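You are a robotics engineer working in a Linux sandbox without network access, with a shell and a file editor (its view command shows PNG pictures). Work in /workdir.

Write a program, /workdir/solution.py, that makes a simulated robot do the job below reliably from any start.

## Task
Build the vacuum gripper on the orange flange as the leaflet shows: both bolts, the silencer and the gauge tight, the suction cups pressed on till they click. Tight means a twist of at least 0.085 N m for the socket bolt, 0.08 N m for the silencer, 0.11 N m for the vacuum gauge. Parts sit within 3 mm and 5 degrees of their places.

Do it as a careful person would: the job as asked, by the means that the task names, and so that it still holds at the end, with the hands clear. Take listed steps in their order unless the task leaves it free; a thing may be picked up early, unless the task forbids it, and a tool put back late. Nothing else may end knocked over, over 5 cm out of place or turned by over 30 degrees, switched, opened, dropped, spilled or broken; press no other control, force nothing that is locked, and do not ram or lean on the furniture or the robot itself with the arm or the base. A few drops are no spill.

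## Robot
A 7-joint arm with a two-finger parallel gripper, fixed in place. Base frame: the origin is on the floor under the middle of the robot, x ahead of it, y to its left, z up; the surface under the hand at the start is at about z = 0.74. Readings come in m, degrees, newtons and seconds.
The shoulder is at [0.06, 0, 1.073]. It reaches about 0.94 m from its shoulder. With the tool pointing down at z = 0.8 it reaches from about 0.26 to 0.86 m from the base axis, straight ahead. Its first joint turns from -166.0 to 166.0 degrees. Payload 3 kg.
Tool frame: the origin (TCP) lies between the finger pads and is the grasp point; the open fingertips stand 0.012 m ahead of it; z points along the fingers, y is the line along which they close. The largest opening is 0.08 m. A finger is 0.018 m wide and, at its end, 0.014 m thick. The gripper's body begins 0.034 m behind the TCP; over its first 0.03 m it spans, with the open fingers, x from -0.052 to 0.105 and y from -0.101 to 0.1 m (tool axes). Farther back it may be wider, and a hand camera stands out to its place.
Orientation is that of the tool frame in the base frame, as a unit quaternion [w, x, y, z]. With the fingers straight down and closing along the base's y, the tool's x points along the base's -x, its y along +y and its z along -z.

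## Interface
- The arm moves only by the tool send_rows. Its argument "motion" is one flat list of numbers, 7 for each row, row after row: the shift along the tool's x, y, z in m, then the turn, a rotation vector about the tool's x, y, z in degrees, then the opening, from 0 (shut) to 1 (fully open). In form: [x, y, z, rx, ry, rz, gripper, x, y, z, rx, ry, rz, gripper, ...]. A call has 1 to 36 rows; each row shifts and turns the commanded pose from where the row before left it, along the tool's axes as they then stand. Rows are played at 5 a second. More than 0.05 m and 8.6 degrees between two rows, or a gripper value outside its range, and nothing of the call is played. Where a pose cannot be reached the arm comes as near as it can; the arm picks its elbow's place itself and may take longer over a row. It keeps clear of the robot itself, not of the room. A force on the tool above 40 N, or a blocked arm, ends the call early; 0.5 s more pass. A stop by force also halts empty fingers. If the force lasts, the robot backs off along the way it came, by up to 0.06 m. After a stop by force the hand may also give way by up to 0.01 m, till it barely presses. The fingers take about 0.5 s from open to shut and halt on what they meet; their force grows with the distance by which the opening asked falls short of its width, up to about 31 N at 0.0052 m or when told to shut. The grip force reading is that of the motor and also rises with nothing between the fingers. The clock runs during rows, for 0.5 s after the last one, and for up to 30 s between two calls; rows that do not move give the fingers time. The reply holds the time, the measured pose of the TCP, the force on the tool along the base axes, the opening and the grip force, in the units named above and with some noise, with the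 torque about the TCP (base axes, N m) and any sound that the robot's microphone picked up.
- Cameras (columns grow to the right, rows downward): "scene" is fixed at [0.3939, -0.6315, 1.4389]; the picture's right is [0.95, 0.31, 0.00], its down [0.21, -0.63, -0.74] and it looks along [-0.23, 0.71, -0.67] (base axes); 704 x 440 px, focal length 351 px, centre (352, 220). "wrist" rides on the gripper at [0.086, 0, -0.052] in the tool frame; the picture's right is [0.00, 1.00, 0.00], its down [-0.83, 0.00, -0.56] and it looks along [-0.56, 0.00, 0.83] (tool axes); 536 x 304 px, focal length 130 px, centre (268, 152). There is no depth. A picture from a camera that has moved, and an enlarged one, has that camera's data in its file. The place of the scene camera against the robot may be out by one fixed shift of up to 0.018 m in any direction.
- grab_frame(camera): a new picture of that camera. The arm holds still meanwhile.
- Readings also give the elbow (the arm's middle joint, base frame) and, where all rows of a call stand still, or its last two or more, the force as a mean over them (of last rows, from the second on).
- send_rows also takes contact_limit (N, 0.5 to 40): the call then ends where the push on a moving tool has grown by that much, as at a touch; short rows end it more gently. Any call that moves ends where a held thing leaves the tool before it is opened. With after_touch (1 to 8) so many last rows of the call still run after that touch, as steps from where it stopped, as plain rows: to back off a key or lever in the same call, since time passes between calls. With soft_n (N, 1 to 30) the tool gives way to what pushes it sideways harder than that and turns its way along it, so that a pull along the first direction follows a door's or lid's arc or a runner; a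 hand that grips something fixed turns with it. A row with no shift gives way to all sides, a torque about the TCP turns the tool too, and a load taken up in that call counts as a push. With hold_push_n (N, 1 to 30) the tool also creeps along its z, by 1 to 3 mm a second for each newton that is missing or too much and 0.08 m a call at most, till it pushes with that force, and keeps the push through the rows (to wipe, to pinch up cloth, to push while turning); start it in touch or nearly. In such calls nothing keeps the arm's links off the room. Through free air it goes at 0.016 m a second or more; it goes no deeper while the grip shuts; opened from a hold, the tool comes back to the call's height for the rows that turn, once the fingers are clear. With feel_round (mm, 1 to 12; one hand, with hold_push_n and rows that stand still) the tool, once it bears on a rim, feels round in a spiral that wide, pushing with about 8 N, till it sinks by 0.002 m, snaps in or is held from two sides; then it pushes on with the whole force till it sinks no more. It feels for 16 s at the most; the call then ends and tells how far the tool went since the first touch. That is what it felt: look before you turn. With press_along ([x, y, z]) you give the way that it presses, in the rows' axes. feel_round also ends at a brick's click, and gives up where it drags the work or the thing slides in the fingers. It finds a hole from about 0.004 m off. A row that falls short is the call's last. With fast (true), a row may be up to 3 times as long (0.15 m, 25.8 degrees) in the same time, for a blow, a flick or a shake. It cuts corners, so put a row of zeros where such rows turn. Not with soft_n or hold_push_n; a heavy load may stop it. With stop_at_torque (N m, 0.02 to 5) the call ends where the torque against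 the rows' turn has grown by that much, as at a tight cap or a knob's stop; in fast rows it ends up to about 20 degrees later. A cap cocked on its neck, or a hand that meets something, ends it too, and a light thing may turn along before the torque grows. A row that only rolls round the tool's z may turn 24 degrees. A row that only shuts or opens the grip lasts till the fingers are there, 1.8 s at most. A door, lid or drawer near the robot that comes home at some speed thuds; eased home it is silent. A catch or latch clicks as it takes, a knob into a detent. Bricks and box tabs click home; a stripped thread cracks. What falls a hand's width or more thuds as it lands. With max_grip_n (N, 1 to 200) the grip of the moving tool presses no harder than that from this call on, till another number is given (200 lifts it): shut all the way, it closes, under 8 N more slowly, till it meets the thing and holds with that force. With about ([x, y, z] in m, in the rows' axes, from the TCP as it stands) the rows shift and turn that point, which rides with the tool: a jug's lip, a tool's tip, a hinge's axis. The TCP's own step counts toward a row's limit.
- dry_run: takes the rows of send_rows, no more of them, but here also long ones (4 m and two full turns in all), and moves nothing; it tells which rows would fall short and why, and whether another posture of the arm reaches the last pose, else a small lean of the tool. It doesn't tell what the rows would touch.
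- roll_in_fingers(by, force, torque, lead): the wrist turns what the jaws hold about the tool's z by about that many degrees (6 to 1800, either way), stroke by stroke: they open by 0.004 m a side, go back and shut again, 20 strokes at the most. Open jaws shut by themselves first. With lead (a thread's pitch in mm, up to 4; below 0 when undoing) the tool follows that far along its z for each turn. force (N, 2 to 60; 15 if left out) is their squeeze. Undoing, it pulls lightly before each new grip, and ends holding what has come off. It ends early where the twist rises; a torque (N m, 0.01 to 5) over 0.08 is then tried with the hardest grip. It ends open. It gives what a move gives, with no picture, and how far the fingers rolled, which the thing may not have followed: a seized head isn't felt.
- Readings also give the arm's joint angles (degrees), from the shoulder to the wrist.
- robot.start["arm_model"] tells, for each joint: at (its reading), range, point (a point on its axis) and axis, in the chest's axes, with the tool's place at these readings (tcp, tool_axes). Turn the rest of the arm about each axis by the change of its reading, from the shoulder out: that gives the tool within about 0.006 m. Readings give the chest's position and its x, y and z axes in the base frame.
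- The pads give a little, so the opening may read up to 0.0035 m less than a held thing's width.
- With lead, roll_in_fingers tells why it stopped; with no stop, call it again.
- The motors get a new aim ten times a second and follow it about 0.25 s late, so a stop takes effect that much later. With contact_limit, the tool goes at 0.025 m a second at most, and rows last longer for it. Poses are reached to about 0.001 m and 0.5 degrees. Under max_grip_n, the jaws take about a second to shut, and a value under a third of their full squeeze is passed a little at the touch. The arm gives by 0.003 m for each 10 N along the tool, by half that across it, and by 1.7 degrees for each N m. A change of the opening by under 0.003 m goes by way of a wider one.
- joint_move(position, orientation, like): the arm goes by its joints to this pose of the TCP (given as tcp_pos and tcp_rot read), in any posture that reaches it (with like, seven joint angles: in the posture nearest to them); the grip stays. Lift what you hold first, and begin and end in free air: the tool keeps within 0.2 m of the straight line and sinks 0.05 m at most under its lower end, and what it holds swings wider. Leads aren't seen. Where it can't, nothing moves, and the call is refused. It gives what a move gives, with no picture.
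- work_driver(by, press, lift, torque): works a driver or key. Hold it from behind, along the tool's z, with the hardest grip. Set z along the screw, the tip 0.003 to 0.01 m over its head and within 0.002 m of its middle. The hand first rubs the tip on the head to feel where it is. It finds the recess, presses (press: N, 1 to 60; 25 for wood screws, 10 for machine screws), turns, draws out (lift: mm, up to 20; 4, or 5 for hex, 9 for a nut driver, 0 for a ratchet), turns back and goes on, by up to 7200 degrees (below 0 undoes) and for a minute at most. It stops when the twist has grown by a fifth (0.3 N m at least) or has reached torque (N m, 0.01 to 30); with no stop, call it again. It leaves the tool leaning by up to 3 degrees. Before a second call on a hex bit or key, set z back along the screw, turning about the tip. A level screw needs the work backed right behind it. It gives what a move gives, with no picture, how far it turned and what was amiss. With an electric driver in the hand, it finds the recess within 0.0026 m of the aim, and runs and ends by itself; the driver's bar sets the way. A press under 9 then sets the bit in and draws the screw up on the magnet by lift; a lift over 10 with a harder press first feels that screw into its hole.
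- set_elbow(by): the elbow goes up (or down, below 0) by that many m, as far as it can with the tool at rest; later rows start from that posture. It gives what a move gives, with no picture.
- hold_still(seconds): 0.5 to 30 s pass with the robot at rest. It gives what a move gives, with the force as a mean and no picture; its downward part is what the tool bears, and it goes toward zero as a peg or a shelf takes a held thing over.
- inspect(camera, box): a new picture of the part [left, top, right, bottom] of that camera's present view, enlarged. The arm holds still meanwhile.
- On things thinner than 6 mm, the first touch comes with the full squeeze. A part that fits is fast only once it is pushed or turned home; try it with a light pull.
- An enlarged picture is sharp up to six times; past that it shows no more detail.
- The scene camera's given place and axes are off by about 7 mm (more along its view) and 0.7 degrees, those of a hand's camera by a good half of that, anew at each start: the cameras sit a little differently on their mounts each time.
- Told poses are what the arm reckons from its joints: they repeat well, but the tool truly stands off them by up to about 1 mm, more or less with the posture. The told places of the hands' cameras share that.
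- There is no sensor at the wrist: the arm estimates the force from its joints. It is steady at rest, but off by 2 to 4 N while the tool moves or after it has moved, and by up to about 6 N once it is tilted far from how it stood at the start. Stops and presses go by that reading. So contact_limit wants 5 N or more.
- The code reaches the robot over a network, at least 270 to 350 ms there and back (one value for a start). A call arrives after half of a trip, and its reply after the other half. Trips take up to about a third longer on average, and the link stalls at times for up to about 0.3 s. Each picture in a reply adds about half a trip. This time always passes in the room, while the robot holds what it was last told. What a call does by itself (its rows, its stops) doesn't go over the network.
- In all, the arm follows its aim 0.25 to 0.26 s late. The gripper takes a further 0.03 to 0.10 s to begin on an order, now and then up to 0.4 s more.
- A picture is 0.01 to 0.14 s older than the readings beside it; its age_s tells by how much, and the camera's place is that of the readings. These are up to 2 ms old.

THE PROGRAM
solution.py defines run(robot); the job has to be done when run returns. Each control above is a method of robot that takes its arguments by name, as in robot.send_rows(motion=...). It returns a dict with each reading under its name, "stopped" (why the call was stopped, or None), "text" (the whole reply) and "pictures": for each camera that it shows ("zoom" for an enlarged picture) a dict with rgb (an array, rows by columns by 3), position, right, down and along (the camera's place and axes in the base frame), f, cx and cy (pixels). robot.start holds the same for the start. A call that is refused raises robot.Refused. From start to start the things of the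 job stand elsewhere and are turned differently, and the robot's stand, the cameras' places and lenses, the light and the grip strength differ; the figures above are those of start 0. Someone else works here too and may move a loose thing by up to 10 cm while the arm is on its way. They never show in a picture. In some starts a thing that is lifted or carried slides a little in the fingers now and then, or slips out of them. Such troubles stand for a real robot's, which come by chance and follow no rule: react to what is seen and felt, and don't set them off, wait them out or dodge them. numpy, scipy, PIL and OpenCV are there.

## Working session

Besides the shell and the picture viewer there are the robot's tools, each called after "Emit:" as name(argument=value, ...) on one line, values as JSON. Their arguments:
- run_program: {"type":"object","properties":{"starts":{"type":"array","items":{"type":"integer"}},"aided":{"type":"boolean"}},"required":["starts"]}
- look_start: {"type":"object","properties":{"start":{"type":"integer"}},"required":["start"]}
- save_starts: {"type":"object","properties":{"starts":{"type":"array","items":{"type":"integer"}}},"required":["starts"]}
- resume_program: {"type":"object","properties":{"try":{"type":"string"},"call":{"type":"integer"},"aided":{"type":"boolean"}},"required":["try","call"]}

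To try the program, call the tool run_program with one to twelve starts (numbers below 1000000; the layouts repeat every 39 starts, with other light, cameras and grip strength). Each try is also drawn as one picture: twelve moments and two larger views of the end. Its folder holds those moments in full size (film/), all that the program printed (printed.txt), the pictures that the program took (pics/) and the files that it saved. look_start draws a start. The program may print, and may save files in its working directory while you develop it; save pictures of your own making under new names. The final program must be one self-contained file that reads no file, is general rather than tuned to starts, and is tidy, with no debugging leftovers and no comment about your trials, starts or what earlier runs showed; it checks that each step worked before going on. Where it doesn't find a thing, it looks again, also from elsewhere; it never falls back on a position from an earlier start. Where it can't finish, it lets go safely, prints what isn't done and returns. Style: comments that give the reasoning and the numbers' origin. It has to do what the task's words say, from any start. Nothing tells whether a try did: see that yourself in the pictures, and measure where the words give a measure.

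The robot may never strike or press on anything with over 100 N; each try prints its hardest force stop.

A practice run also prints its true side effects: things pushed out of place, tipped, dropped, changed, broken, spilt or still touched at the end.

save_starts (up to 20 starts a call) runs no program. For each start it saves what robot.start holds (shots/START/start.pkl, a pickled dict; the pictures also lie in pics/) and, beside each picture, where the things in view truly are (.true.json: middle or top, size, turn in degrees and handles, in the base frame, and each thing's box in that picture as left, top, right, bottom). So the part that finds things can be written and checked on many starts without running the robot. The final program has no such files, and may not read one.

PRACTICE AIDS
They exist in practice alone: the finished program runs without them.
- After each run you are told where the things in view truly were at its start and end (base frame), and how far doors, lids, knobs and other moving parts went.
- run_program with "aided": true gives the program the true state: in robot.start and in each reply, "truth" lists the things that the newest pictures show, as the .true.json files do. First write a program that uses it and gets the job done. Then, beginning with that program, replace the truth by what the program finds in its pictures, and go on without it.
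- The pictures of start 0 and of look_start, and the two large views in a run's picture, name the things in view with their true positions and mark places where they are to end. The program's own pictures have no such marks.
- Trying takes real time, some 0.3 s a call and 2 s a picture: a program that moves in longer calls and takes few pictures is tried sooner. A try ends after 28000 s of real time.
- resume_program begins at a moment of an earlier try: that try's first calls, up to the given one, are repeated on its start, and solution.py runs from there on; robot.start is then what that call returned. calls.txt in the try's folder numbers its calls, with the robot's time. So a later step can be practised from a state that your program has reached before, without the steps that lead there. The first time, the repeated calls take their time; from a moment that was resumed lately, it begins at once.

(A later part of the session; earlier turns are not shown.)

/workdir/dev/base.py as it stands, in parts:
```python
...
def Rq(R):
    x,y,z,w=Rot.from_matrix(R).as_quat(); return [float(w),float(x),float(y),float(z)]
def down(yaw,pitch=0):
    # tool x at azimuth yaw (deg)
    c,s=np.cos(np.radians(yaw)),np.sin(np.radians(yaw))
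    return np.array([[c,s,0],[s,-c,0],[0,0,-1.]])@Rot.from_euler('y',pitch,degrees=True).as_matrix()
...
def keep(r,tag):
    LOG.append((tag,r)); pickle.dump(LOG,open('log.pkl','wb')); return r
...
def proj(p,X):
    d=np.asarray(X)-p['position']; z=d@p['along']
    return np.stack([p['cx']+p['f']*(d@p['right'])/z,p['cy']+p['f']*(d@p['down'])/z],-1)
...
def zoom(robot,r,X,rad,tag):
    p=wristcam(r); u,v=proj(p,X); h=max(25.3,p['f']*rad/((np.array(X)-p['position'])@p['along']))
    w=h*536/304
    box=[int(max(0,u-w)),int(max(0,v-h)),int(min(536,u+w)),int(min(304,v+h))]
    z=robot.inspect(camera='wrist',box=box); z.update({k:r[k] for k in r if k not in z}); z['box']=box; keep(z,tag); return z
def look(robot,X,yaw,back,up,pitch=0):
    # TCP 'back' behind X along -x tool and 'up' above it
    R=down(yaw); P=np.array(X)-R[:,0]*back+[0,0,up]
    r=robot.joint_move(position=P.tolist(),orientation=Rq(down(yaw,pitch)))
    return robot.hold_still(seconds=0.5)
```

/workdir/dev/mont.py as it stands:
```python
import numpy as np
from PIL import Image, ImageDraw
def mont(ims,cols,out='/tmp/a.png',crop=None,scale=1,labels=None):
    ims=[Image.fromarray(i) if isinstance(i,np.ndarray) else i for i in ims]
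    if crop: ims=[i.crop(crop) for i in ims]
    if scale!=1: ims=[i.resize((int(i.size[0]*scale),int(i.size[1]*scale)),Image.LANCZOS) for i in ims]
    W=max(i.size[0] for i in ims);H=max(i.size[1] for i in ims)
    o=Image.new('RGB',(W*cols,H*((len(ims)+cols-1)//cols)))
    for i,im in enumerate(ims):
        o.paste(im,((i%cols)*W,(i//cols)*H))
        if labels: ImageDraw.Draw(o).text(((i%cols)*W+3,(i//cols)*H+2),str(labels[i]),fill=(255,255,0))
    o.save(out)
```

View /tmp/a.png

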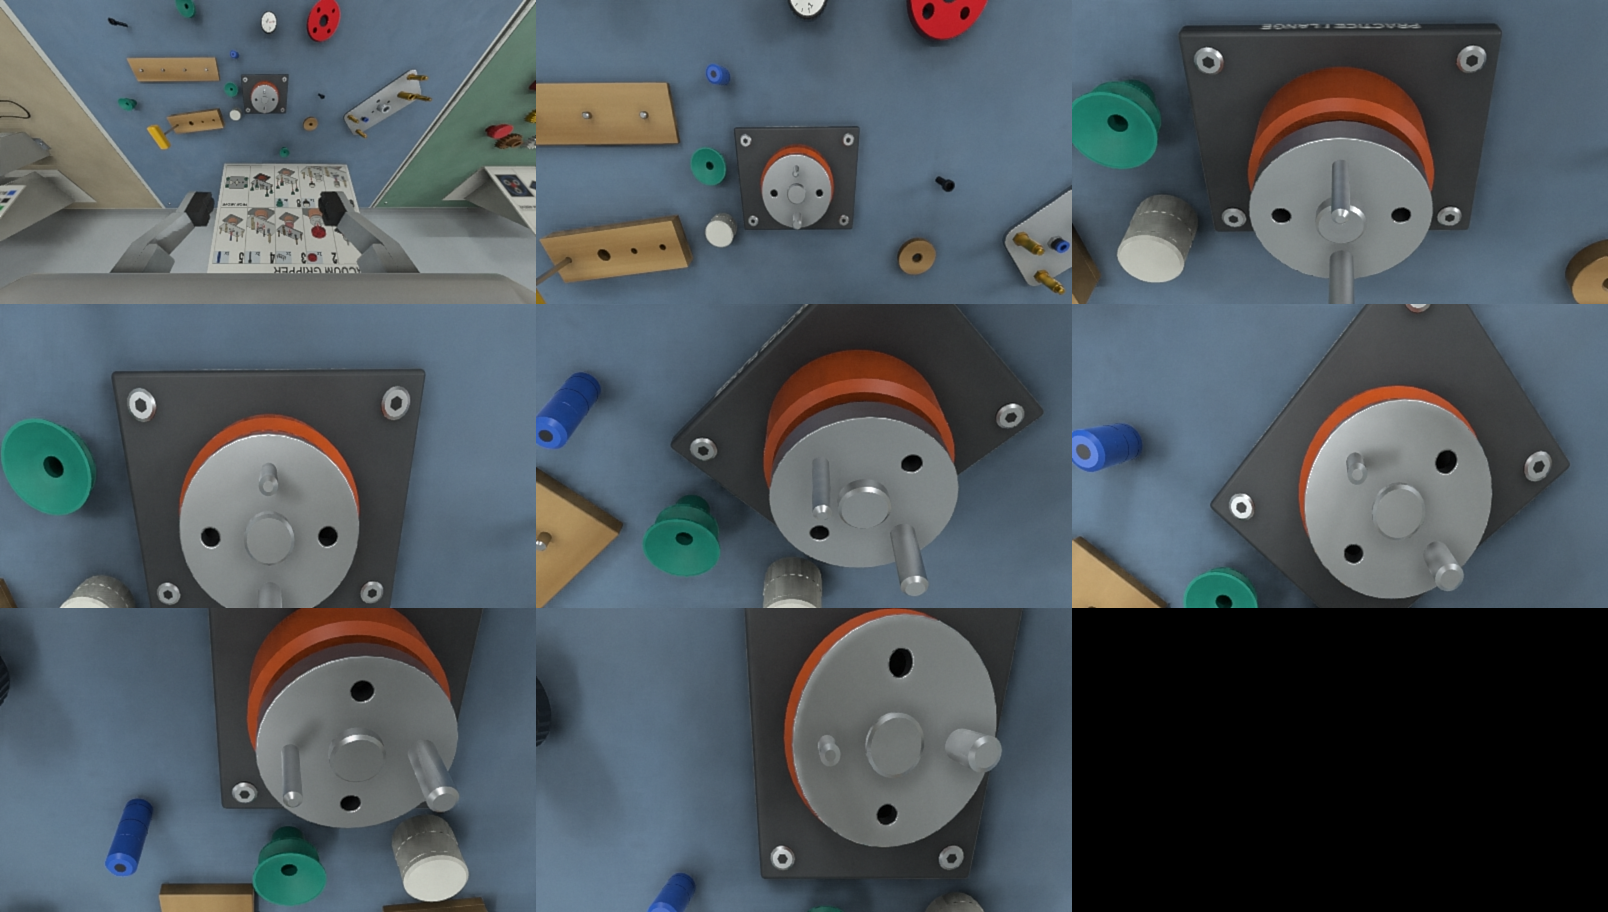

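View /tmp/b.png

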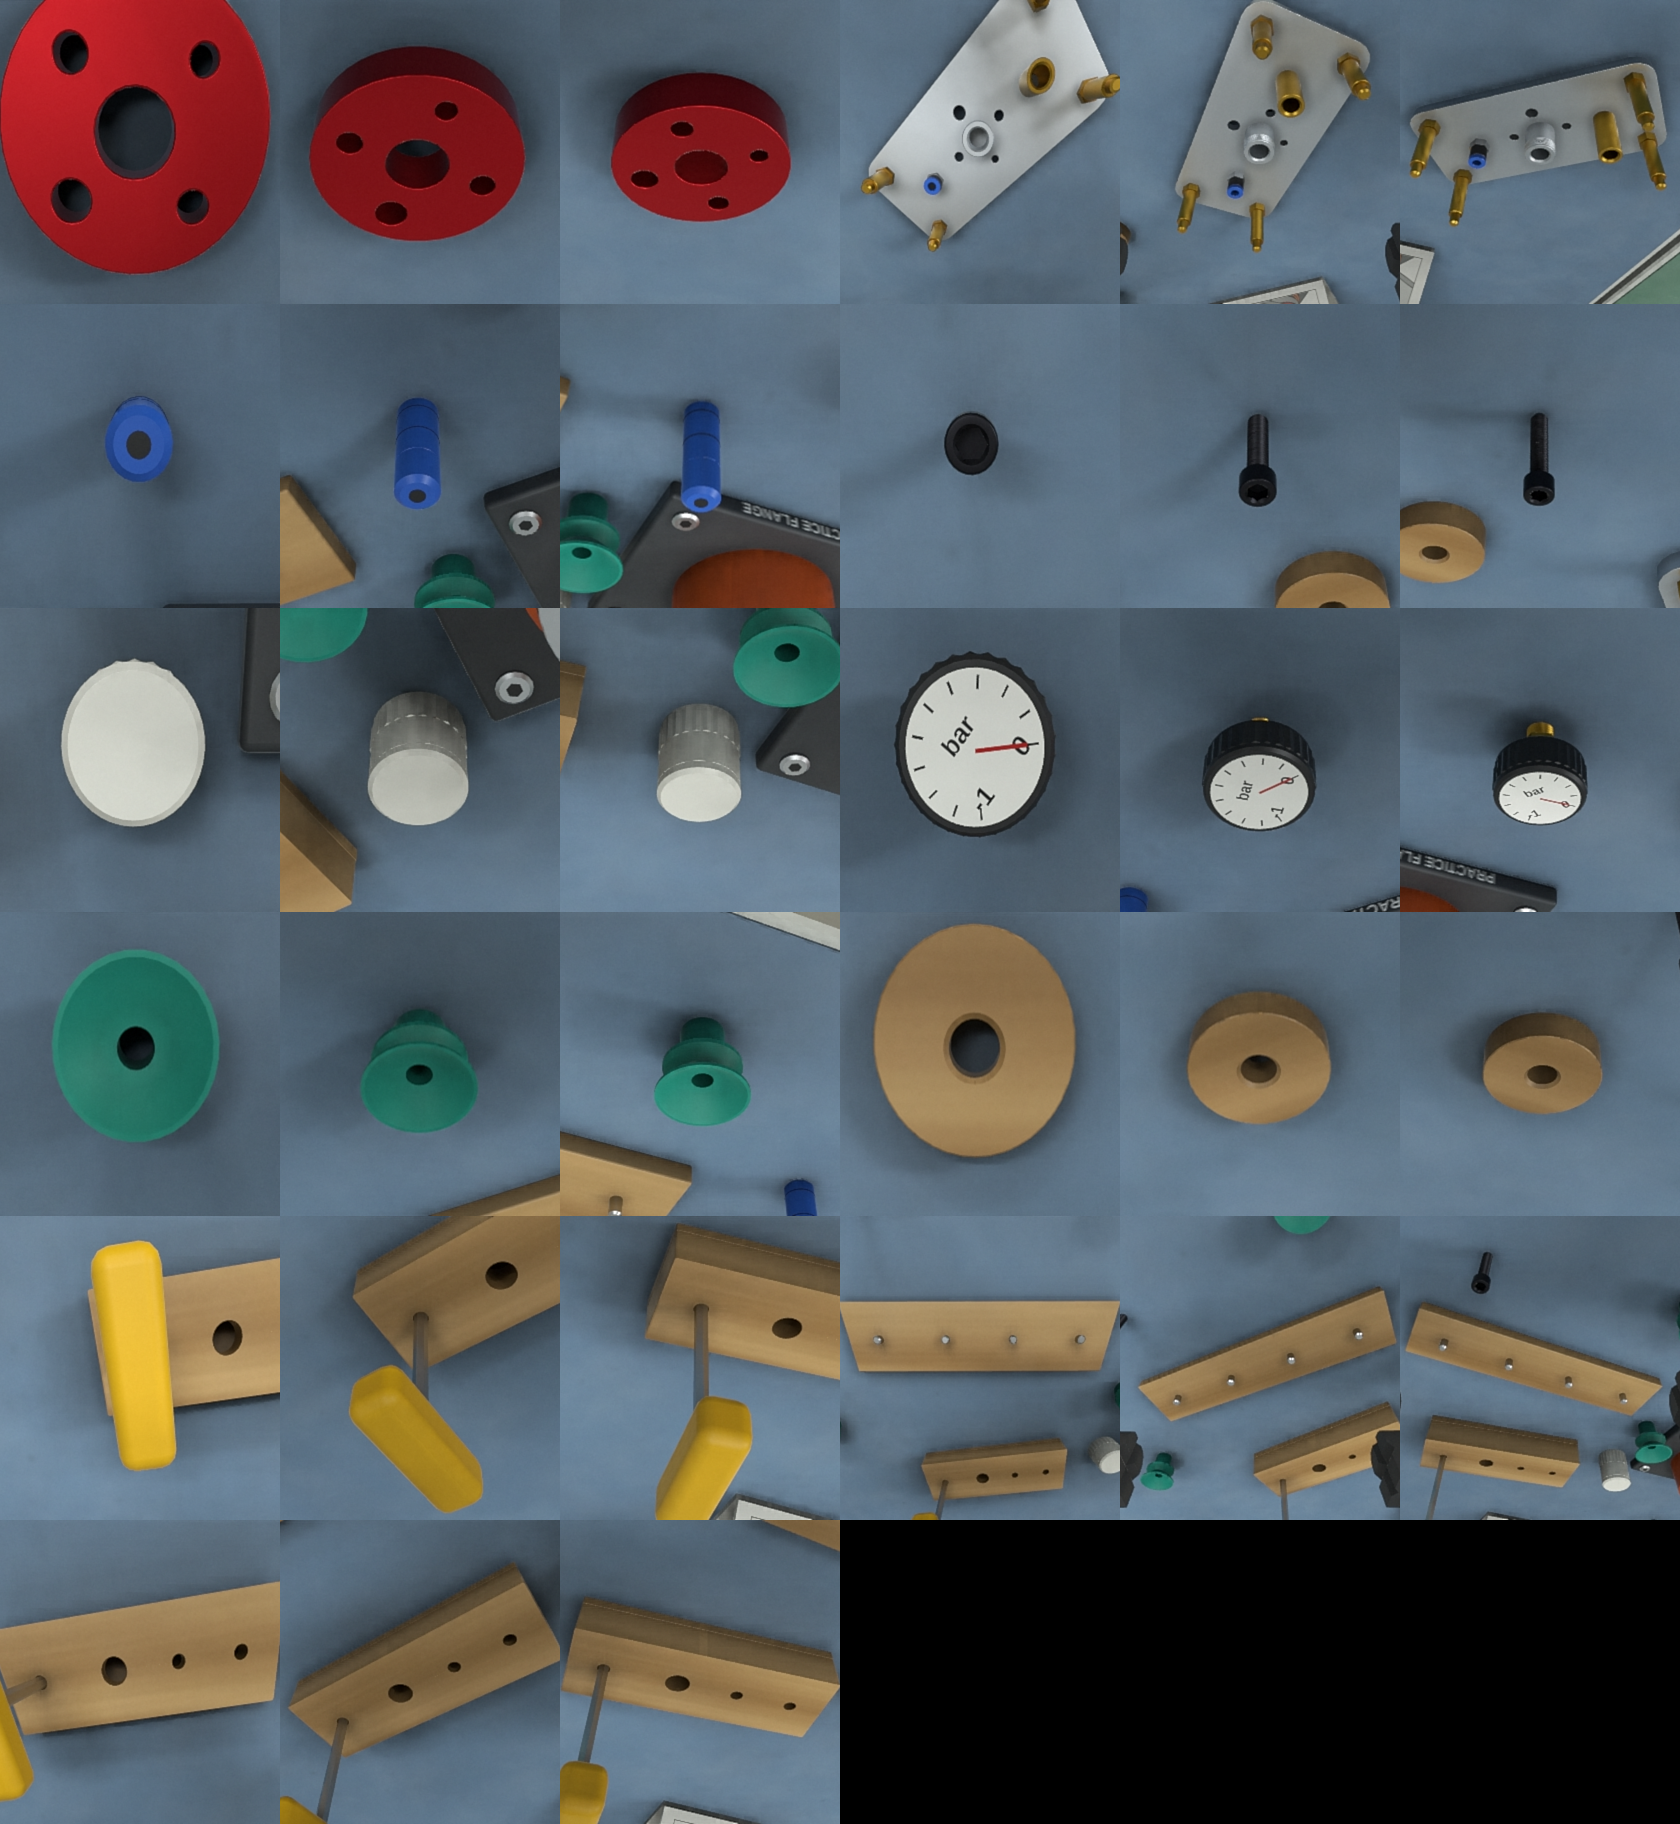

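```bash
cd /workdir/dev; cat > fitdev.py <<'EOF'
import numpy as np, cv2, pickle
from scipy.spatial.transform import Rotation as Rot
from scipy.optimize import least_squares
from scipy import ndimage as ndi
from mont import mont
def camT(p,corr=np.zeros(6)):
    R=np.stack([p['right'],p['down'],p['along']],1); u,s,vt=np.linalg.svd(R); R=u@vt
    return R@Rot.from_rotvec(corr[3:]).as_matrix(), p['position']+R@corr[:3]
def project(p,R,t,X):
    c=(X-t)@R
    return np.stack([p['cx']-.5+p['f']*c[...,0]/c[...,2],p['cy']-.5+p['f']*c[...,1]/c[...,2]],-1)
def pose(x,y,z,yaw,a=0,b=0):
    return Rot.from_rotvec([a,b,0]).as_matrix()@Rot.from_rotvec([0,0,yaw]).as_matrix(),np.array([x,y,z])
def samples(sh,eye,n=48):
    X=[];T=[];I=[];k=0
    a=np.arange(n)*2*np.pi/n; c,s=np.cos(a),np.sin(a)
    for x,y,z,r in sh.get('rings',[]):
        X.append(np.stack([x+r*c,y+r*s,z+0*c],1));T.append(np.stack([-s,c,0*c],1));I+= [k]*n;k+=1
    L=list(sh.get('lines',[]))
    for x,y,z0,r0,z1,r1 in sh.get('sides',[]):
        dx,dy=eye[0]-x,eye[1]-y; d=np.hypot(dx,dy); m=(r1-r0)/(z1-z0)
        q=np.arccos(np.clip((r0+m*(eye[2]-z0))/d,-1,1))
        for sg in (1,-1):
            b=np.arctan2(dy,dx)+sg*q
            L.append(((x+r0*np.cos(b),y+r0*np.sin(b),z0),(x+r1*np.cos(b),y+r1*np.sin(b),z1)))
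    f=np.linspace(.08,.92,n//3)[:,None]
    for P,Q in L:
        P=np.array(P);Q=np.array(Q)
        X.append(P+f*(Q-P));T.append(np.tile((Q-P)/np.linalg.norm(Q-P),(len(f),1)));I+=[k]*len(f);k+=1
    return np.concatenate(X),np.concatenate(T),np.array(I)
def hidden(sh,X,eye):
    d=eye-X; d/=np.linalg.norm(d,axis=1)[:,None]
    P=X[:,None]+d[:,None]*np.concatenate([np.arange(1,10,1.),np.arange(10,80,1.5)])[None,:,None]
    h=np.zeros(P.shape[:2],bool)
    for x,y,z0,r0,z1,r1 in sh.get('solids',[]):
        f=(P[...,2]-z0)/(z1-z0)
        h|=(P[...,2]>z0+.1)&(P[...,2]<z1-.1)&(np.hypot(P[...,0]-x,P[...,1]-y)<r0+f*(r1-r0)-.1)
    for lo,hi in sh.get('boxes',[]):
        h|=((P>np.array(lo)+.1)&(P<np.array(hi)-.1)).all(-1)
    return h.any(1)
def search(img,uv,nrm,rng):
    s=np.arange(-rng-1,rng+1.01,.5)
    tg=np.stack([-nrm[:,1],nrm[:,0]],1)
    pr=0
    for o in (-1,0,1):
        P=(uv+o*tg)[:,None]+nrm[:,None]*s[None,:,None]
        pr=pr+cv2.remap(img,P[...,0].astype('f4'),P[...,1].astype('f4'),cv2.INTER_LINEAR,borderMode=cv2.BORDER_REPLICATE)/3
    g=np.linalg.norm(pr[:,2:]-pr[:,:-2],axis=2); s=s[1:-1]
    pk=(g[:,1:-1]>=g[:,:-2])&(g[:,1:-1]>g[:,2:])
    sc=np.where(pk,g[:,1:-1]*np.exp(-.5*(s[1:-1]/(rng*.7))**2),0)
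    j=sc.argmax(1)+1;i=np.arange(len(j))
    a,b,c=g[i,j-1],g[i,j],g[i,j+1]
    off=s[j]+.5*np.clip(.5*(a-c)/np.minimum(a-2*b+c,-1e-6),-1,1)
    return off,np.where(sc.max(1)>0,b,0)
def prep(p):
    if 'img' not in p: p['img']=cv2.GaussianBlur(p['rgb'].astype('f4'),(0,0),.7)
    return p['img']
def fit(pics,build,P,free,ranges=(12,8,5,3,2,2),verbose=True,prior={}):
    # build(P) -> shape (mm), (R,t) ; P['c0'..'c5'] camera correction
    P=dict(P)
    def geo(P,p):
        sh,(Ro,to)=build(P)
        corr=np.array([P.get('c%d'%i,0) for i in range(6)])*[1e-3,1e-3,1e-3,np.pi/180,np.pi/180,np.pi/180]
        R,t=camT(p,corr); R=Ro.T@R; t=Ro.T@(t*1000-to)
        X,T,I=samples(sh,t)
        q=dict(p); q['f']=p['f']*(1+P.get('df',0)); 
        return sh,X,T,I,R,t,q
    for rng in ranges:
        M=[]
        for p in pics:
            sh,X,T,I,R,t,q=geo(P,p)
            uv=project(q,R,t,X); tg=project(q,R,t,X+.1*T)-uv; tg/=np.linalg.norm(tg,axis=1)[:,None]+1e-9
            n=np.stack([-tg[:,1],tg[:,0]],1); H,W=p['rgb'].shape[:2]
            ok=~hidden(sh,X,t)&(uv[:,0]>3)&(uv[:,0]<W-4)&(uv[:,1]>3)&(uv[:,1]<H-4)
            off,g=search(prep(p),uv,n,rng); vis=ok.copy(); ok&=g>4
            M.append((ok,uv+n*off[:,None],n,np.minimum(1,g/25),vis))
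        def res(x):
            Q=dict(P);Q.update(zip(free,x));o=[]
            for p,(ok,m,n,w,_) in zip(pics,M):
                sh,X,T,I,R,t,q=geo(Q,p)
                o.append((((project(q,R,t,X)-m)*n).sum(1)*np.sqrt(w))[ok])
            o.append([(Q[k]-P[k])*.05 for k in free]); o.append([(Q[k]-v)/s for k,(v,s) in prior.items()])
            return np.concatenate(o)
        s=least_squares(res,[P.get(k,0.) for k in free],loss='cauchy',f_scale=max(.4,rng/6),max_nfev=8,x_scale='jac')
        P.update(zip(free,s.x))
    if verbose: print('med res %.3f'%np.median(abs(s.fun)),' '.join(f'{k}={P[k]:.2f}' for k in free))
    ims=[]
    for p,m in zip(pics,M):
        sh,X,T,I,R,t,q=geo(P,p); uv=project(q,R,t,X)
        im=cv2.resize(p['rgb'],None,fx=2,fy=2,interpolation=cv2.INTER_CUBIC)
        for a in uv[m[4]]: cv2.circle(im,(int(round((a[0]*2+.5)*16)),int(round((a[1]*2+.5)*16))),12,(255,0,255),-1,cv2.LINE_AA,4)
        ims.append(im)
    return P,ims
def tri(pics,uvs,corr=np.zeros(6)):
    A=0;b=0
    for p,(u,v) in zip(pics,uvs):
        R,t=camT(p,corr); d=R@[(u-p['cx']+.5)/p['f'],(v-p['cy']+.5)/p['f'],1]; d/=np.linalg.norm(d)
        M=np.eye(3)-np.outer(d,d);A=A+M;b=b+M@t
    return np.linalg.solve(A,b)*1000
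def load(run,tag): return [r['pictures']['zoom'] for t,r in pickle.load(open(f'/workdir/runs/{run}/log.pkl','rb')) if t==tag]
EOF
cat > g1.py <<'EOF'
from fitdev import *
pics=load('006_start2','flange')
# hand-picked: holes A,B and base screws in views 0..5
o=[(1072,0),(0,304),(536,304),(1072,304),(0,608),(536,608)]
F={'hA':{0:(1281,215),1:(210,537),2:(819,532),3:(1353,553),4:(350,802),5:(886,814)},
'hB':{0:(1401,214),1:(327,536),2:(912,463),3:(1446,461),4:(362,691),5:(901,662)},
's1':{0:(1209,61),1:(141,405),2:(703,450),3:(1241,507),4:(245,793),5:(782,858)},
's2':{0:(1472,60),1:(396,402)},
's3':{0:(1234,218),1:(168,594),5:(951,858)},
's4':{0:(1449,217),1:(372,592),2:(1010,416),3:(1538,466)},
'thin':{0:(1340,218),1:(268,486),2:(821,509),4:(292,798),5:(830,754)},
'thick':{2:(914,586),3:(1449,575),4:(444,799),5:(985,751)},
'spig':{0:(1340,224),2:(864,506),3:(1399,512),4:(357,758)}}
def tris(c): return {k:tri([pics[i] for i in v],[np.array(v[i])-o[i] for i in v],c) for k,v in F.items()}
def res(c):
    X=tris(c);r=[]
    for k,v in F.items():
        for i in v: r+=list(project(pics[i],*camT(pics[i],c),X[k]/1000)-(np.array(v[i])-o[i]))
    return np.concatenate([r,c/[.004,.004,.004,.01,.01,.01]])
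s=least_squares(res,np.zeros(6),x_scale=.001);print(s.x,np.std(s.fun))
X=tris(s.x);c=(X['hA']+X['hB'])/2;print(c);e=X['hB']-X['hA'];yaw=np.arctan2(e[1],e[0]);print(np.degrees(yaw))
for k in X: print(k,((X[k]-c)@pose(0,0,0,yaw)[0]).round(1))
EOF
python3 g1.py
```

```text
[ 0.00243851  0.00364491  0.00107066 -0.00273285 -0.00743014  0.00128545] 0.5888836093143425
[438.34881867 459.16347063 792.82531174]
134.86760618068246
hA [-19.  -0.  -0.]
hB [19. -0.  0.]
s1 [-45.1  35.1 -39.7]
s2 [ 44.6  35.6 -38.8]
s3 [-44.9 -34.7 -39.5]
s4 [ 44.8 -34.4 -39.8]
thin [ 0.1 18.9 23. ]
thick [  0.5 -18.7  23.7]
spig [0.1 0.1 4.2]
```

```bash
cd /workdir/dev; cat > g2.py <<'EOF'
from fitdev import *
pics=load('006_start2','flange')
def build(P):
    g=type('g',(),P)
    rings=[(0,0,0,g.R),(g.h,0,0,g.rh),(-g.h,0,0,g.rh),(0,g.pk,g.zk,g.rkt),(0,-g.pn,g.zn,g.rnt),(0,0,g.zs,g.rs),(0,0,g.zo,g.ro),(0,0,g.zb,g.ro)]
    for a in (1,-1):
        for b in (1,-1): rings+=[(a*g.sx,b*g.sy,g.zb+g.sz,g.sr)]
    sides=[(0,g.pk,3,g.rk,20,g.rk),(0,-g.pn,3,g.rn,20,g.rn),(0,0,g.zb,g.ro,g.zo,g.ro)]
    c=[(g.bx,g.by),(-g.bx,g.by),(-g.bx,-g.by),(g.bx,-g.by)]
    lines=[((*c[i],g.zb),(*c[i-1],g.zb)) for i in range(4)]
    solids=[(0,0,-20,g.R,0,g.R),(0,0,g.zb,g.ro,g.zo,g.ro),(0,g.pk,0,g.rk,g.zk,g.rk),(0,-g.pn,0,g.rn,g.zn,g.rn),(0,0,0,8,g.zs,8)]
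    return dict(rings=rings,sides=sides,lines=lines,solids=solids),pose(g.x,g.y,g.z,np.radians(g.yaw),np.radians(g.ta),np.radians(g.tb))
P=dict(x=438.35,y=459.16,z=792.8,yaw=-45.1,ta=0,tb=0,c0=2.44,c1=3.64,c2=1.07,c3=-.157,c4=-.426,c5=.07,R=28.5,h=19,rh=3.1,pk=19,pn=19,zk=24,zn=23,rkt=2.5,rnt=1.2,zs=4,rs=7,zo=-19,ro=33,zb=-43,sx=45,sy=35,sz=2,sr=5,rk=3.8,rn=2.3,bx=55,by=45)
free=[k for k in P if k not in('ta','tb')]
P,ims=fit(pics,build,P,[k for k in free if k[0]!='c' and k not in 'xyz'],ranges=(12,8,5))
P,ims=fit(pics,build,P,free+['ta','tb'],ranges=(3,2,2))
pickle.dump(P,open('P6.pkl','wb'))
mont([ims[i] for i in (0,2,5,8)],2,scale=.75)
EOF
time python3 g2.py
```

```text
med res 0.513 yaw=-45.02 R=28.87 h=18.99 rh=3.05 pk=18.99 pn=18.84 zk=23.22 zn=21.57 rkt=3.99 rnt=1.36 zs=3.94 rs=7.74 zo=-18.58 ro=31.98 zb=-42.63 sx=44.99 sy=35.06 sz=1.88 sr=4.81 rk=3.98 rn=2.40 bx=54.53 by=44.91
med res 0.315 x=438.37 y=459.26 z=805.11 yaw=-44.96 c0=1.97 c1=9.91 c2=-9.24 c3=-0.34 c4=-0.22 c5=0.14 R=28.91 h=19.01 rh=3.06 pk=18.98 pn=18.92 zk=23.01 zn=21.14 rkt=4.01 rnt=1.32 zs=3.98 rs=7.93 zo=-18.80 ro=32.01 zb=-42.45 sx=44.99 sy=35.01 sz=1.97 sr=4.94 rk=4.05 rn=2.41 bx=54.62 by=44.65 ta=-0.14 tb=0.07
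real	0m12.257s
user	0m16.067s
sys	0m0.252s
```

View /tmp/a.png

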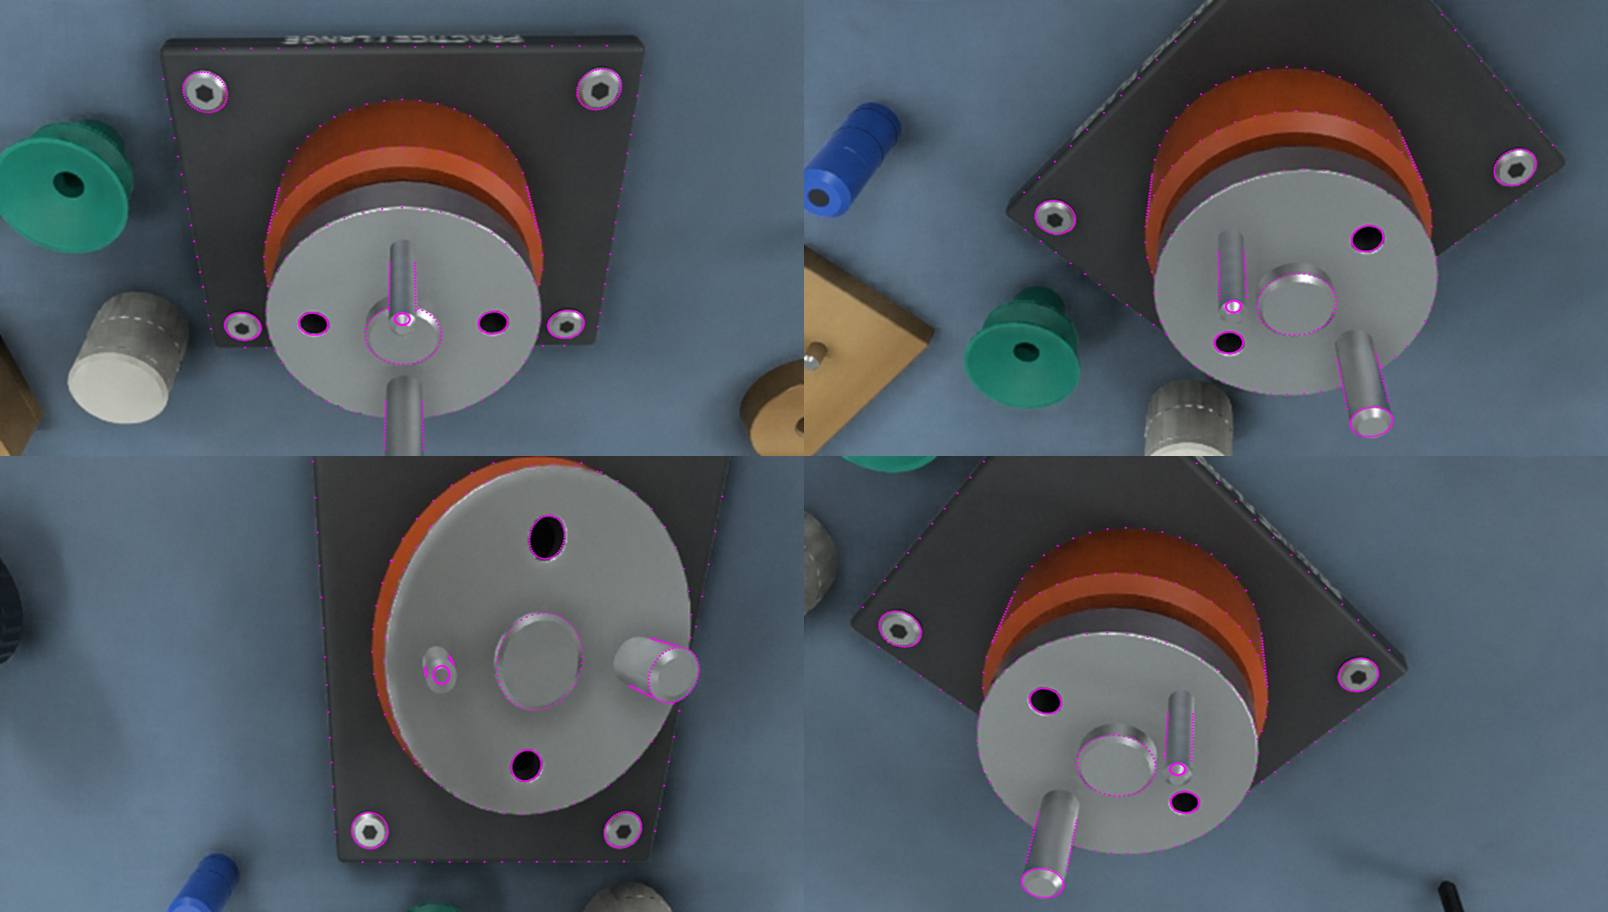

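```bash
cd /workdir/dev; cat > g3.py <<'EOF'
from fitdev import *
pics=load('006_start2','flange')
def build(P):
    g=type('g',(),P)
    rings=[(0,0,0,29),(19,0,0,3),(-19,0,0,3)]+[(a*45,b*35,-40.3,5) for a in (1,-1) for b in (1,-1)]
    solids=[(0,0,-20,29,0,29),(0,0,-42,32,-19,32),(0,19,0,4,24,4),(0,-19,0,2.5,24,2.5),(0,0,0,8,4,8)]
    return dict(rings=rings,solids=solids),pose(g.x,g.y,g.z,np.radians(g.yaw))
P=dict(x=438.35,y=459.16,z=790,yaw=-45.,c0=2.,c1=3.64-1.6,c2=1.07+2.3,c3=-.157,c4=-.426,c5=.07)
P,ims=fit(pics,build,P,[k for k in P if k!='z'],ranges=(6,3,2,2))
C={k:v for k,v in P.items() if k[0]=='c'}; pickle.dump(C,open('C6.pkl','wb'))
out=[]
def go(tag,b,P,fixed=(),pre=('x','y'),views=(0,1,2)):
    pics=[load('006_start2',tag)[i] for i in views]; print(tag)
    P.update(C)
    def bb(P):
        g=type('g',(),P); return b(g),pose(g.x,g.y,740,np.radians(g.yaw))
    P,ims=fit(pics,bb,P,list(pre),ranges=(12,8),verbose=False)
    P,ims=fit(pics,bb,P,[k for k in P if k not in C and k not in fixed],ranges=(6,4,3,2,2))
    out.extend([i[:,256:816] for i in ims[1:]])
go('adapter disc',lambda g:dict(rings=[(0,0,g.H,g.R),(0,0,0,g.R),(0,0,g.H,g.rc),(19,0,g.H,g.rb),(-19,0,g.H,g.rb2),(0,19,g.H,g.rk),(0,-19,g.H,g.rn)],solids=[(0,0,0,g.R,g.H,g.R)]),dict(x=268,y=447,yaw=-93,H=14,R=28.5,rc=8.5,rb=3.5,rb2=3.5,rk=4.3,rn=3),pre=('x','y','yaw'))
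go('socket bolt',lambda g:dict(rings=[(0,0,g.H,g.R),(0,0,g.h,g.R),(0,0,0,g.r)],sides=[(0,0,1,g.r,g.h,g.r),(0,0,g.h,g.R,g.H,g.R)],solids=[(0,0,0,g.r,g.h,g.r),(0,0,g.h,g.R,g.H,g.R)]),dict(x=343,y=554,yaw=0,H=32,h=26,R=5,r=3),fixed=['yaw'])
go('ejector cartridge',lambda g:dict(rings=[(0,0,g.H,g.rh),(0,0,g.h,g.R),(0,0,g.b,g.r)],sides=[(0,0,1,g.r,10,g.r),(0,0,20,g.R,g.h,g.R)],solids=[(0,0,0,g.r,g.h,g.R),(0,0,g.h,g.R,g.H,4.5)]),dict(x=424,y=360,yaw=0,H=36,h=34.5,R=6,r=6,rh=2.3,b=1),fixed=['yaw'])
go('silencer',lambda g:dict(rings=[(0,0,g.H,g.rt),(0,0,g.h,g.R),(0,0,0,g.r)],sides=[(0,0,1,g.r,10,g.r),(0,0,15,g.R,g.h,g.R)],solids=[(0,0,0,g.r,g.h,g.R)]),dict(x=522,y=436,yaw=0,H=27,h=26,R=12.5,r=13,rt=11.5),fixed=['yaw'])
go('vacuum gauge',lambda g:dict(rings=[(0,0,g.H,g.rt),(0,0,g.h,g.R),(0,0,g.b,g.R),(0,0,0,g.r)],sides=[(0,0,0,g.r,7,g.r),(0,0,g.b,g.R,g.h,g.R)],solids=[(0,0,0,g.r,g.b,g.r),(0,0,g.b,g.R,g.h,g.R)]),dict(x=342,y=377,yaw=0,H=27,h=26,R=14.3,r=5,rt=13,b=13),fixed=['yaw'])
go('suction cup',lambda g:dict(rings=[(0,0,g.H,g.R),(0,0,g.h,g.rb),(0,0,0,g.r),(0,0,g.zh,g.rh)],sides=[(0,0,0,g.r,8,g.r)],solids=[(0,0,0,g.r,g.h,g.r),(0,0,10,g.r,g.h,g.rb),(0,0,18,8,g.H-.5,g.R-.5)]),dict(x=428,y=260,yaw=0,H=26,h=14,R=15,r=6.5,rb=12.5,zh=20,rh=3.5),fixed=['yaw'])
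def pl(g):
    S=[(a*g.sx,b*g.sy) for a in (1,-1) for b in (1,-1)]
    rings=[(19,0,g.t,g.rb),(-19,0,g.t,g.rb),(0,19,g.t,g.rk),(0,-19,g.t,g.rn),(0,0,g.hb,g.ri),(0,0,g.hb,g.ro),(g.gx,0,g.hg,g.gi),(g.gx,0,g.hg,g.go),(g.fx,0,g.hf,g.fo),(g.fx,0,g.hf,g.fi)]
    lines=[((-74,b*g.W,g.t),(74,b*g.W,g.t)) for b in (1,-1)]+[((b*g.L,-31,g.t),(b*g.L,31,g.t)) for b in (1,-1)]
    sides=[(x,y,14,g.sr,34,g.sr) for x,y in S]+[(x,y,38,g.tr,43,g.tr) for x,y in S]+[(g.gx,0,8,g.go,g.hg,g.go),(0,0,8,g.ro,g.hb,g.ro)]
    solids=[(x,y,g.t,g.sr,36,g.sr) for x,y in S]+[(g.gx,0,g.t,g.go,g.hg,g.go),(0,0,g.t,g.ro,g.hb,g.ro),(g.fx,0,g.t,g.fo,g.hf,g.fo)]
    return dict(rings=rings,lines=lines,sides=sides,solids=solids)
go('gripper plate',pl,dict(x=248,y=691,yaw=177,t=5,rb=3.4,rk=4.4,rn=2.8,hb=20,ri=6.3,ro=9,gx=48,hg=31,gi=4.5,go=7.5,fx=-46,hf=18,fo=5.5,fi=2.7,W=41,L=84,sx=72,sy=29,sr=4.5,tr=3),pre=('x','y','yaw'))
mont(out,5,scale=.6)
EOF
time python3 g3.py
```

```text
med res 0.365 x=438.31 y=459.21 yaw=-44.96 c0=1.79 c1=1.24 c2=3.17 c3=-0.41 c4=-0.17 c5=0.16
adapter disc
med res 0.499 x=267.61 y=446.23 yaw=-92.60 H=14.13 R=28.24 rc=8.53 rb=3.58 rb2=3.38 rk=4.42 rn=2.97
socket bolt
med res 0.303 x=343.06 y=553.24 H=32.02 h=26.43 R=4.81 r=2.98
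ejector cartridge
med res 0.130 x=423.16 y=359.69 H=36.99 h=35.35 R=5.96 r=5.79 rh=2.17 b=1.80
silencer
med res 0.414 x=522.39 y=435.08 H=27.81 h=26.42 R=13.01 r=13.05 rt=11.76
vacuum gauge
med res 0.487 x=342.39 y=376.73 H=27.89 h=26.33 R=14.61 r=4.13 rt=12.52 b=16.01
suction cup
med res 0.283 x=427.57 y=259.56 H=26.57 h=16.27 R=14.96 r=6.68 rb=13.12 zh=20.00 rh=3.50
gripper plate
med res 0.217 x=248.35 y=690.70 yaw=176.57 t=7.17 rb=3.03 rk=4.03 rn=2.40 hb=26.00 ri=6.31 ro=6.82 gx=45.07 hg=37.31 gi=4.59 go=7.47 fx=-45.85 hf=20.09 fo=6.06 fi=2.81 W=41.09 L=84.17 sx=70.01 sy=28.07 sr=4.87 tr=4.71
real	0m7.528s
user	0m10.425s
sys	0m0.259s
```

View /tmp/a.png

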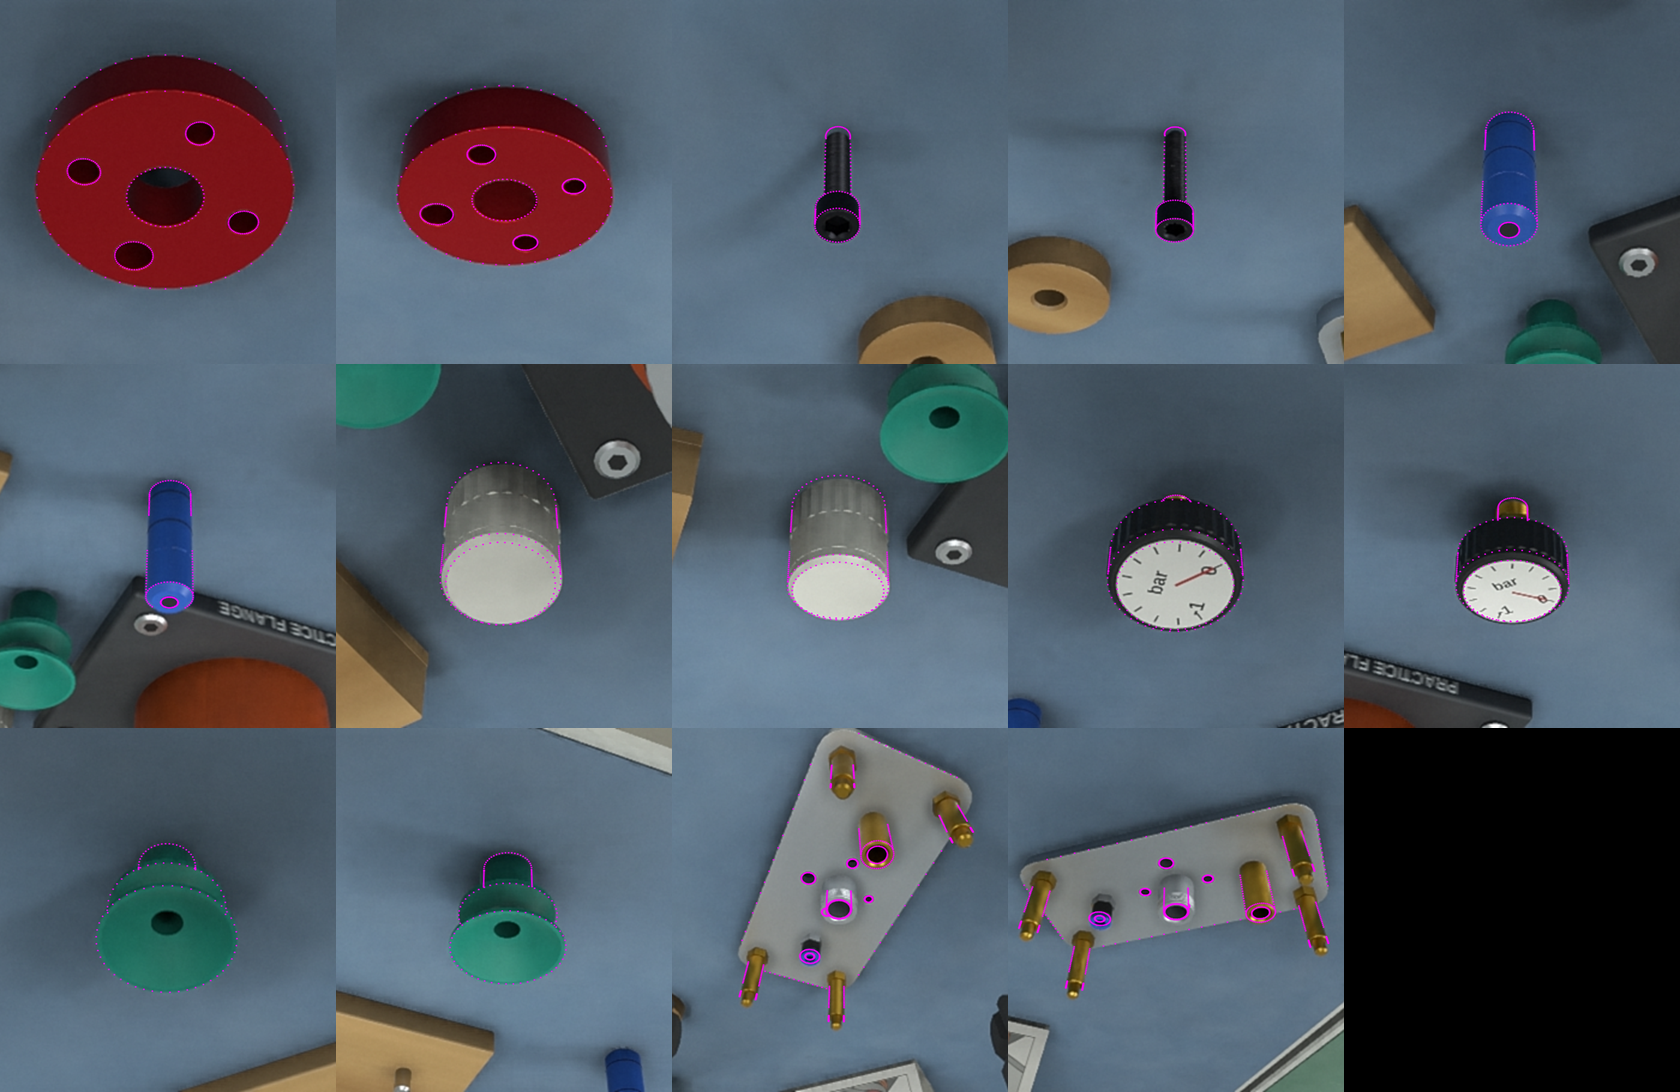

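```bash
cd /workdir
cat > dev/e3.py <<'EOF'
def run(robot):
    p=robot.start['pictures']['scene']
    P=np.array([0.45,0.30,1.08]); los=P+[0,0,.05]-p['position']; los/=np.linalg.norm(los); print(p['position'],los)
    zz=np.array([0,0,-1.])-los*(-los[2]); zz/=np.linalg.norm(zz)
    for R in (np.stack([np.cross(los,zz),los,zz],1),np.stack([np.cross(-los,zz),-los,zz],1),np.stack([los,np.cross(zz,los),zz],1),np.stack([-los,np.cross(zz,-los),zz],1)):
        try: r0=robot.joint_move(position=P.tolist(),orientation=Rq(R))
        except robot.Refused as e: print(e); continue
        for c,hh in ((-.08,.15),(-.03,.075)):
            X=P+R[:,2]*c; u,v=proj(p,X); h=p['f']*hh/((X-p['position'])@p['along'])
            r=robot.inspect(camera='scene',box=[int(u-h),int(v-h),int(u+h),int(v+h)]); r.update({k:r0[k] for k in r0 if k not in r}); keep(r,'hand')
    robot.joint_move(position=[.45,.3,1.05],orientation=Rq(down(200)),like=[30,0,0,120,0,60,10])
    F=np.array([0.4383,0.4592,0.79])
    for yaw in (225,160,290):
        r=look(robot,F,yaw,0.03,0.10); zoom(robot,r,F-[0,0,.02],0.06,'flange')
    X=np.array([.2484,.6907,.765]); 
    for yaw,back,up in ((225,0.07,0.075),(200,-0.03,0.065),(270,-0.06,0.065),(300,-0.01,0.065)):
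        r=look(robot,X,yaw,back,up); zoom(robot,r,X,.02,'boss')
    for X,tag in (([.2484-.07,.6907-.024,.77],'stem'),([.2484-.045,.6907+.003,.77],'port'),([.342,.377,.753],'gauge'),([.428,.26,.753],'cup')):
        for yaw,back,up in ((270,-0.09,0.06),(230,-0.07,0.06)):
            r=look(robot,np.array(X),yaw,back,up); zoom(robot,r,X,.02,tag)
    robot.joint_move(position=[.45,.3,.95],orientation=Rq(down(200)))
    r=robot.joint_move(position=[.5,.42,.92],orientation=Rq(down(200)))
    R=down(200); cmd=np.array([.5,.42,.92])
    def go(d,n=1,**k):
        nonlocal cmd
        cmd=cmd+d; r=robot.send_rows(motion=[*(R.T@d/n),0,0,0,1]*n,**k)
        print(np.round(np.array(d)*1e3,2),k,'err',np.round((r['tcp_pos']-cmd)*1e3,1),r['wrist_force'],r['t'],r['stopped']); return r['tcp_pos']-cmd
    z=np.zeros(3)
    go(z);go(z,3)
    for i in range(3): go(z+[0,0,-.005])
    for i in range(3): go(z+[0,0,-.005],5)
    for i in range(3): go(z+[0,0,-.005],2,contact_limit=8)
    for i in range(8): go(z+[.0002,0,0])
    for i in range(6): go(z+[0,.0003,-.001])
    go(z,5)
EOF
cat dev/base.py dev/e3.py > solution.py
```

```text
(no output)
```

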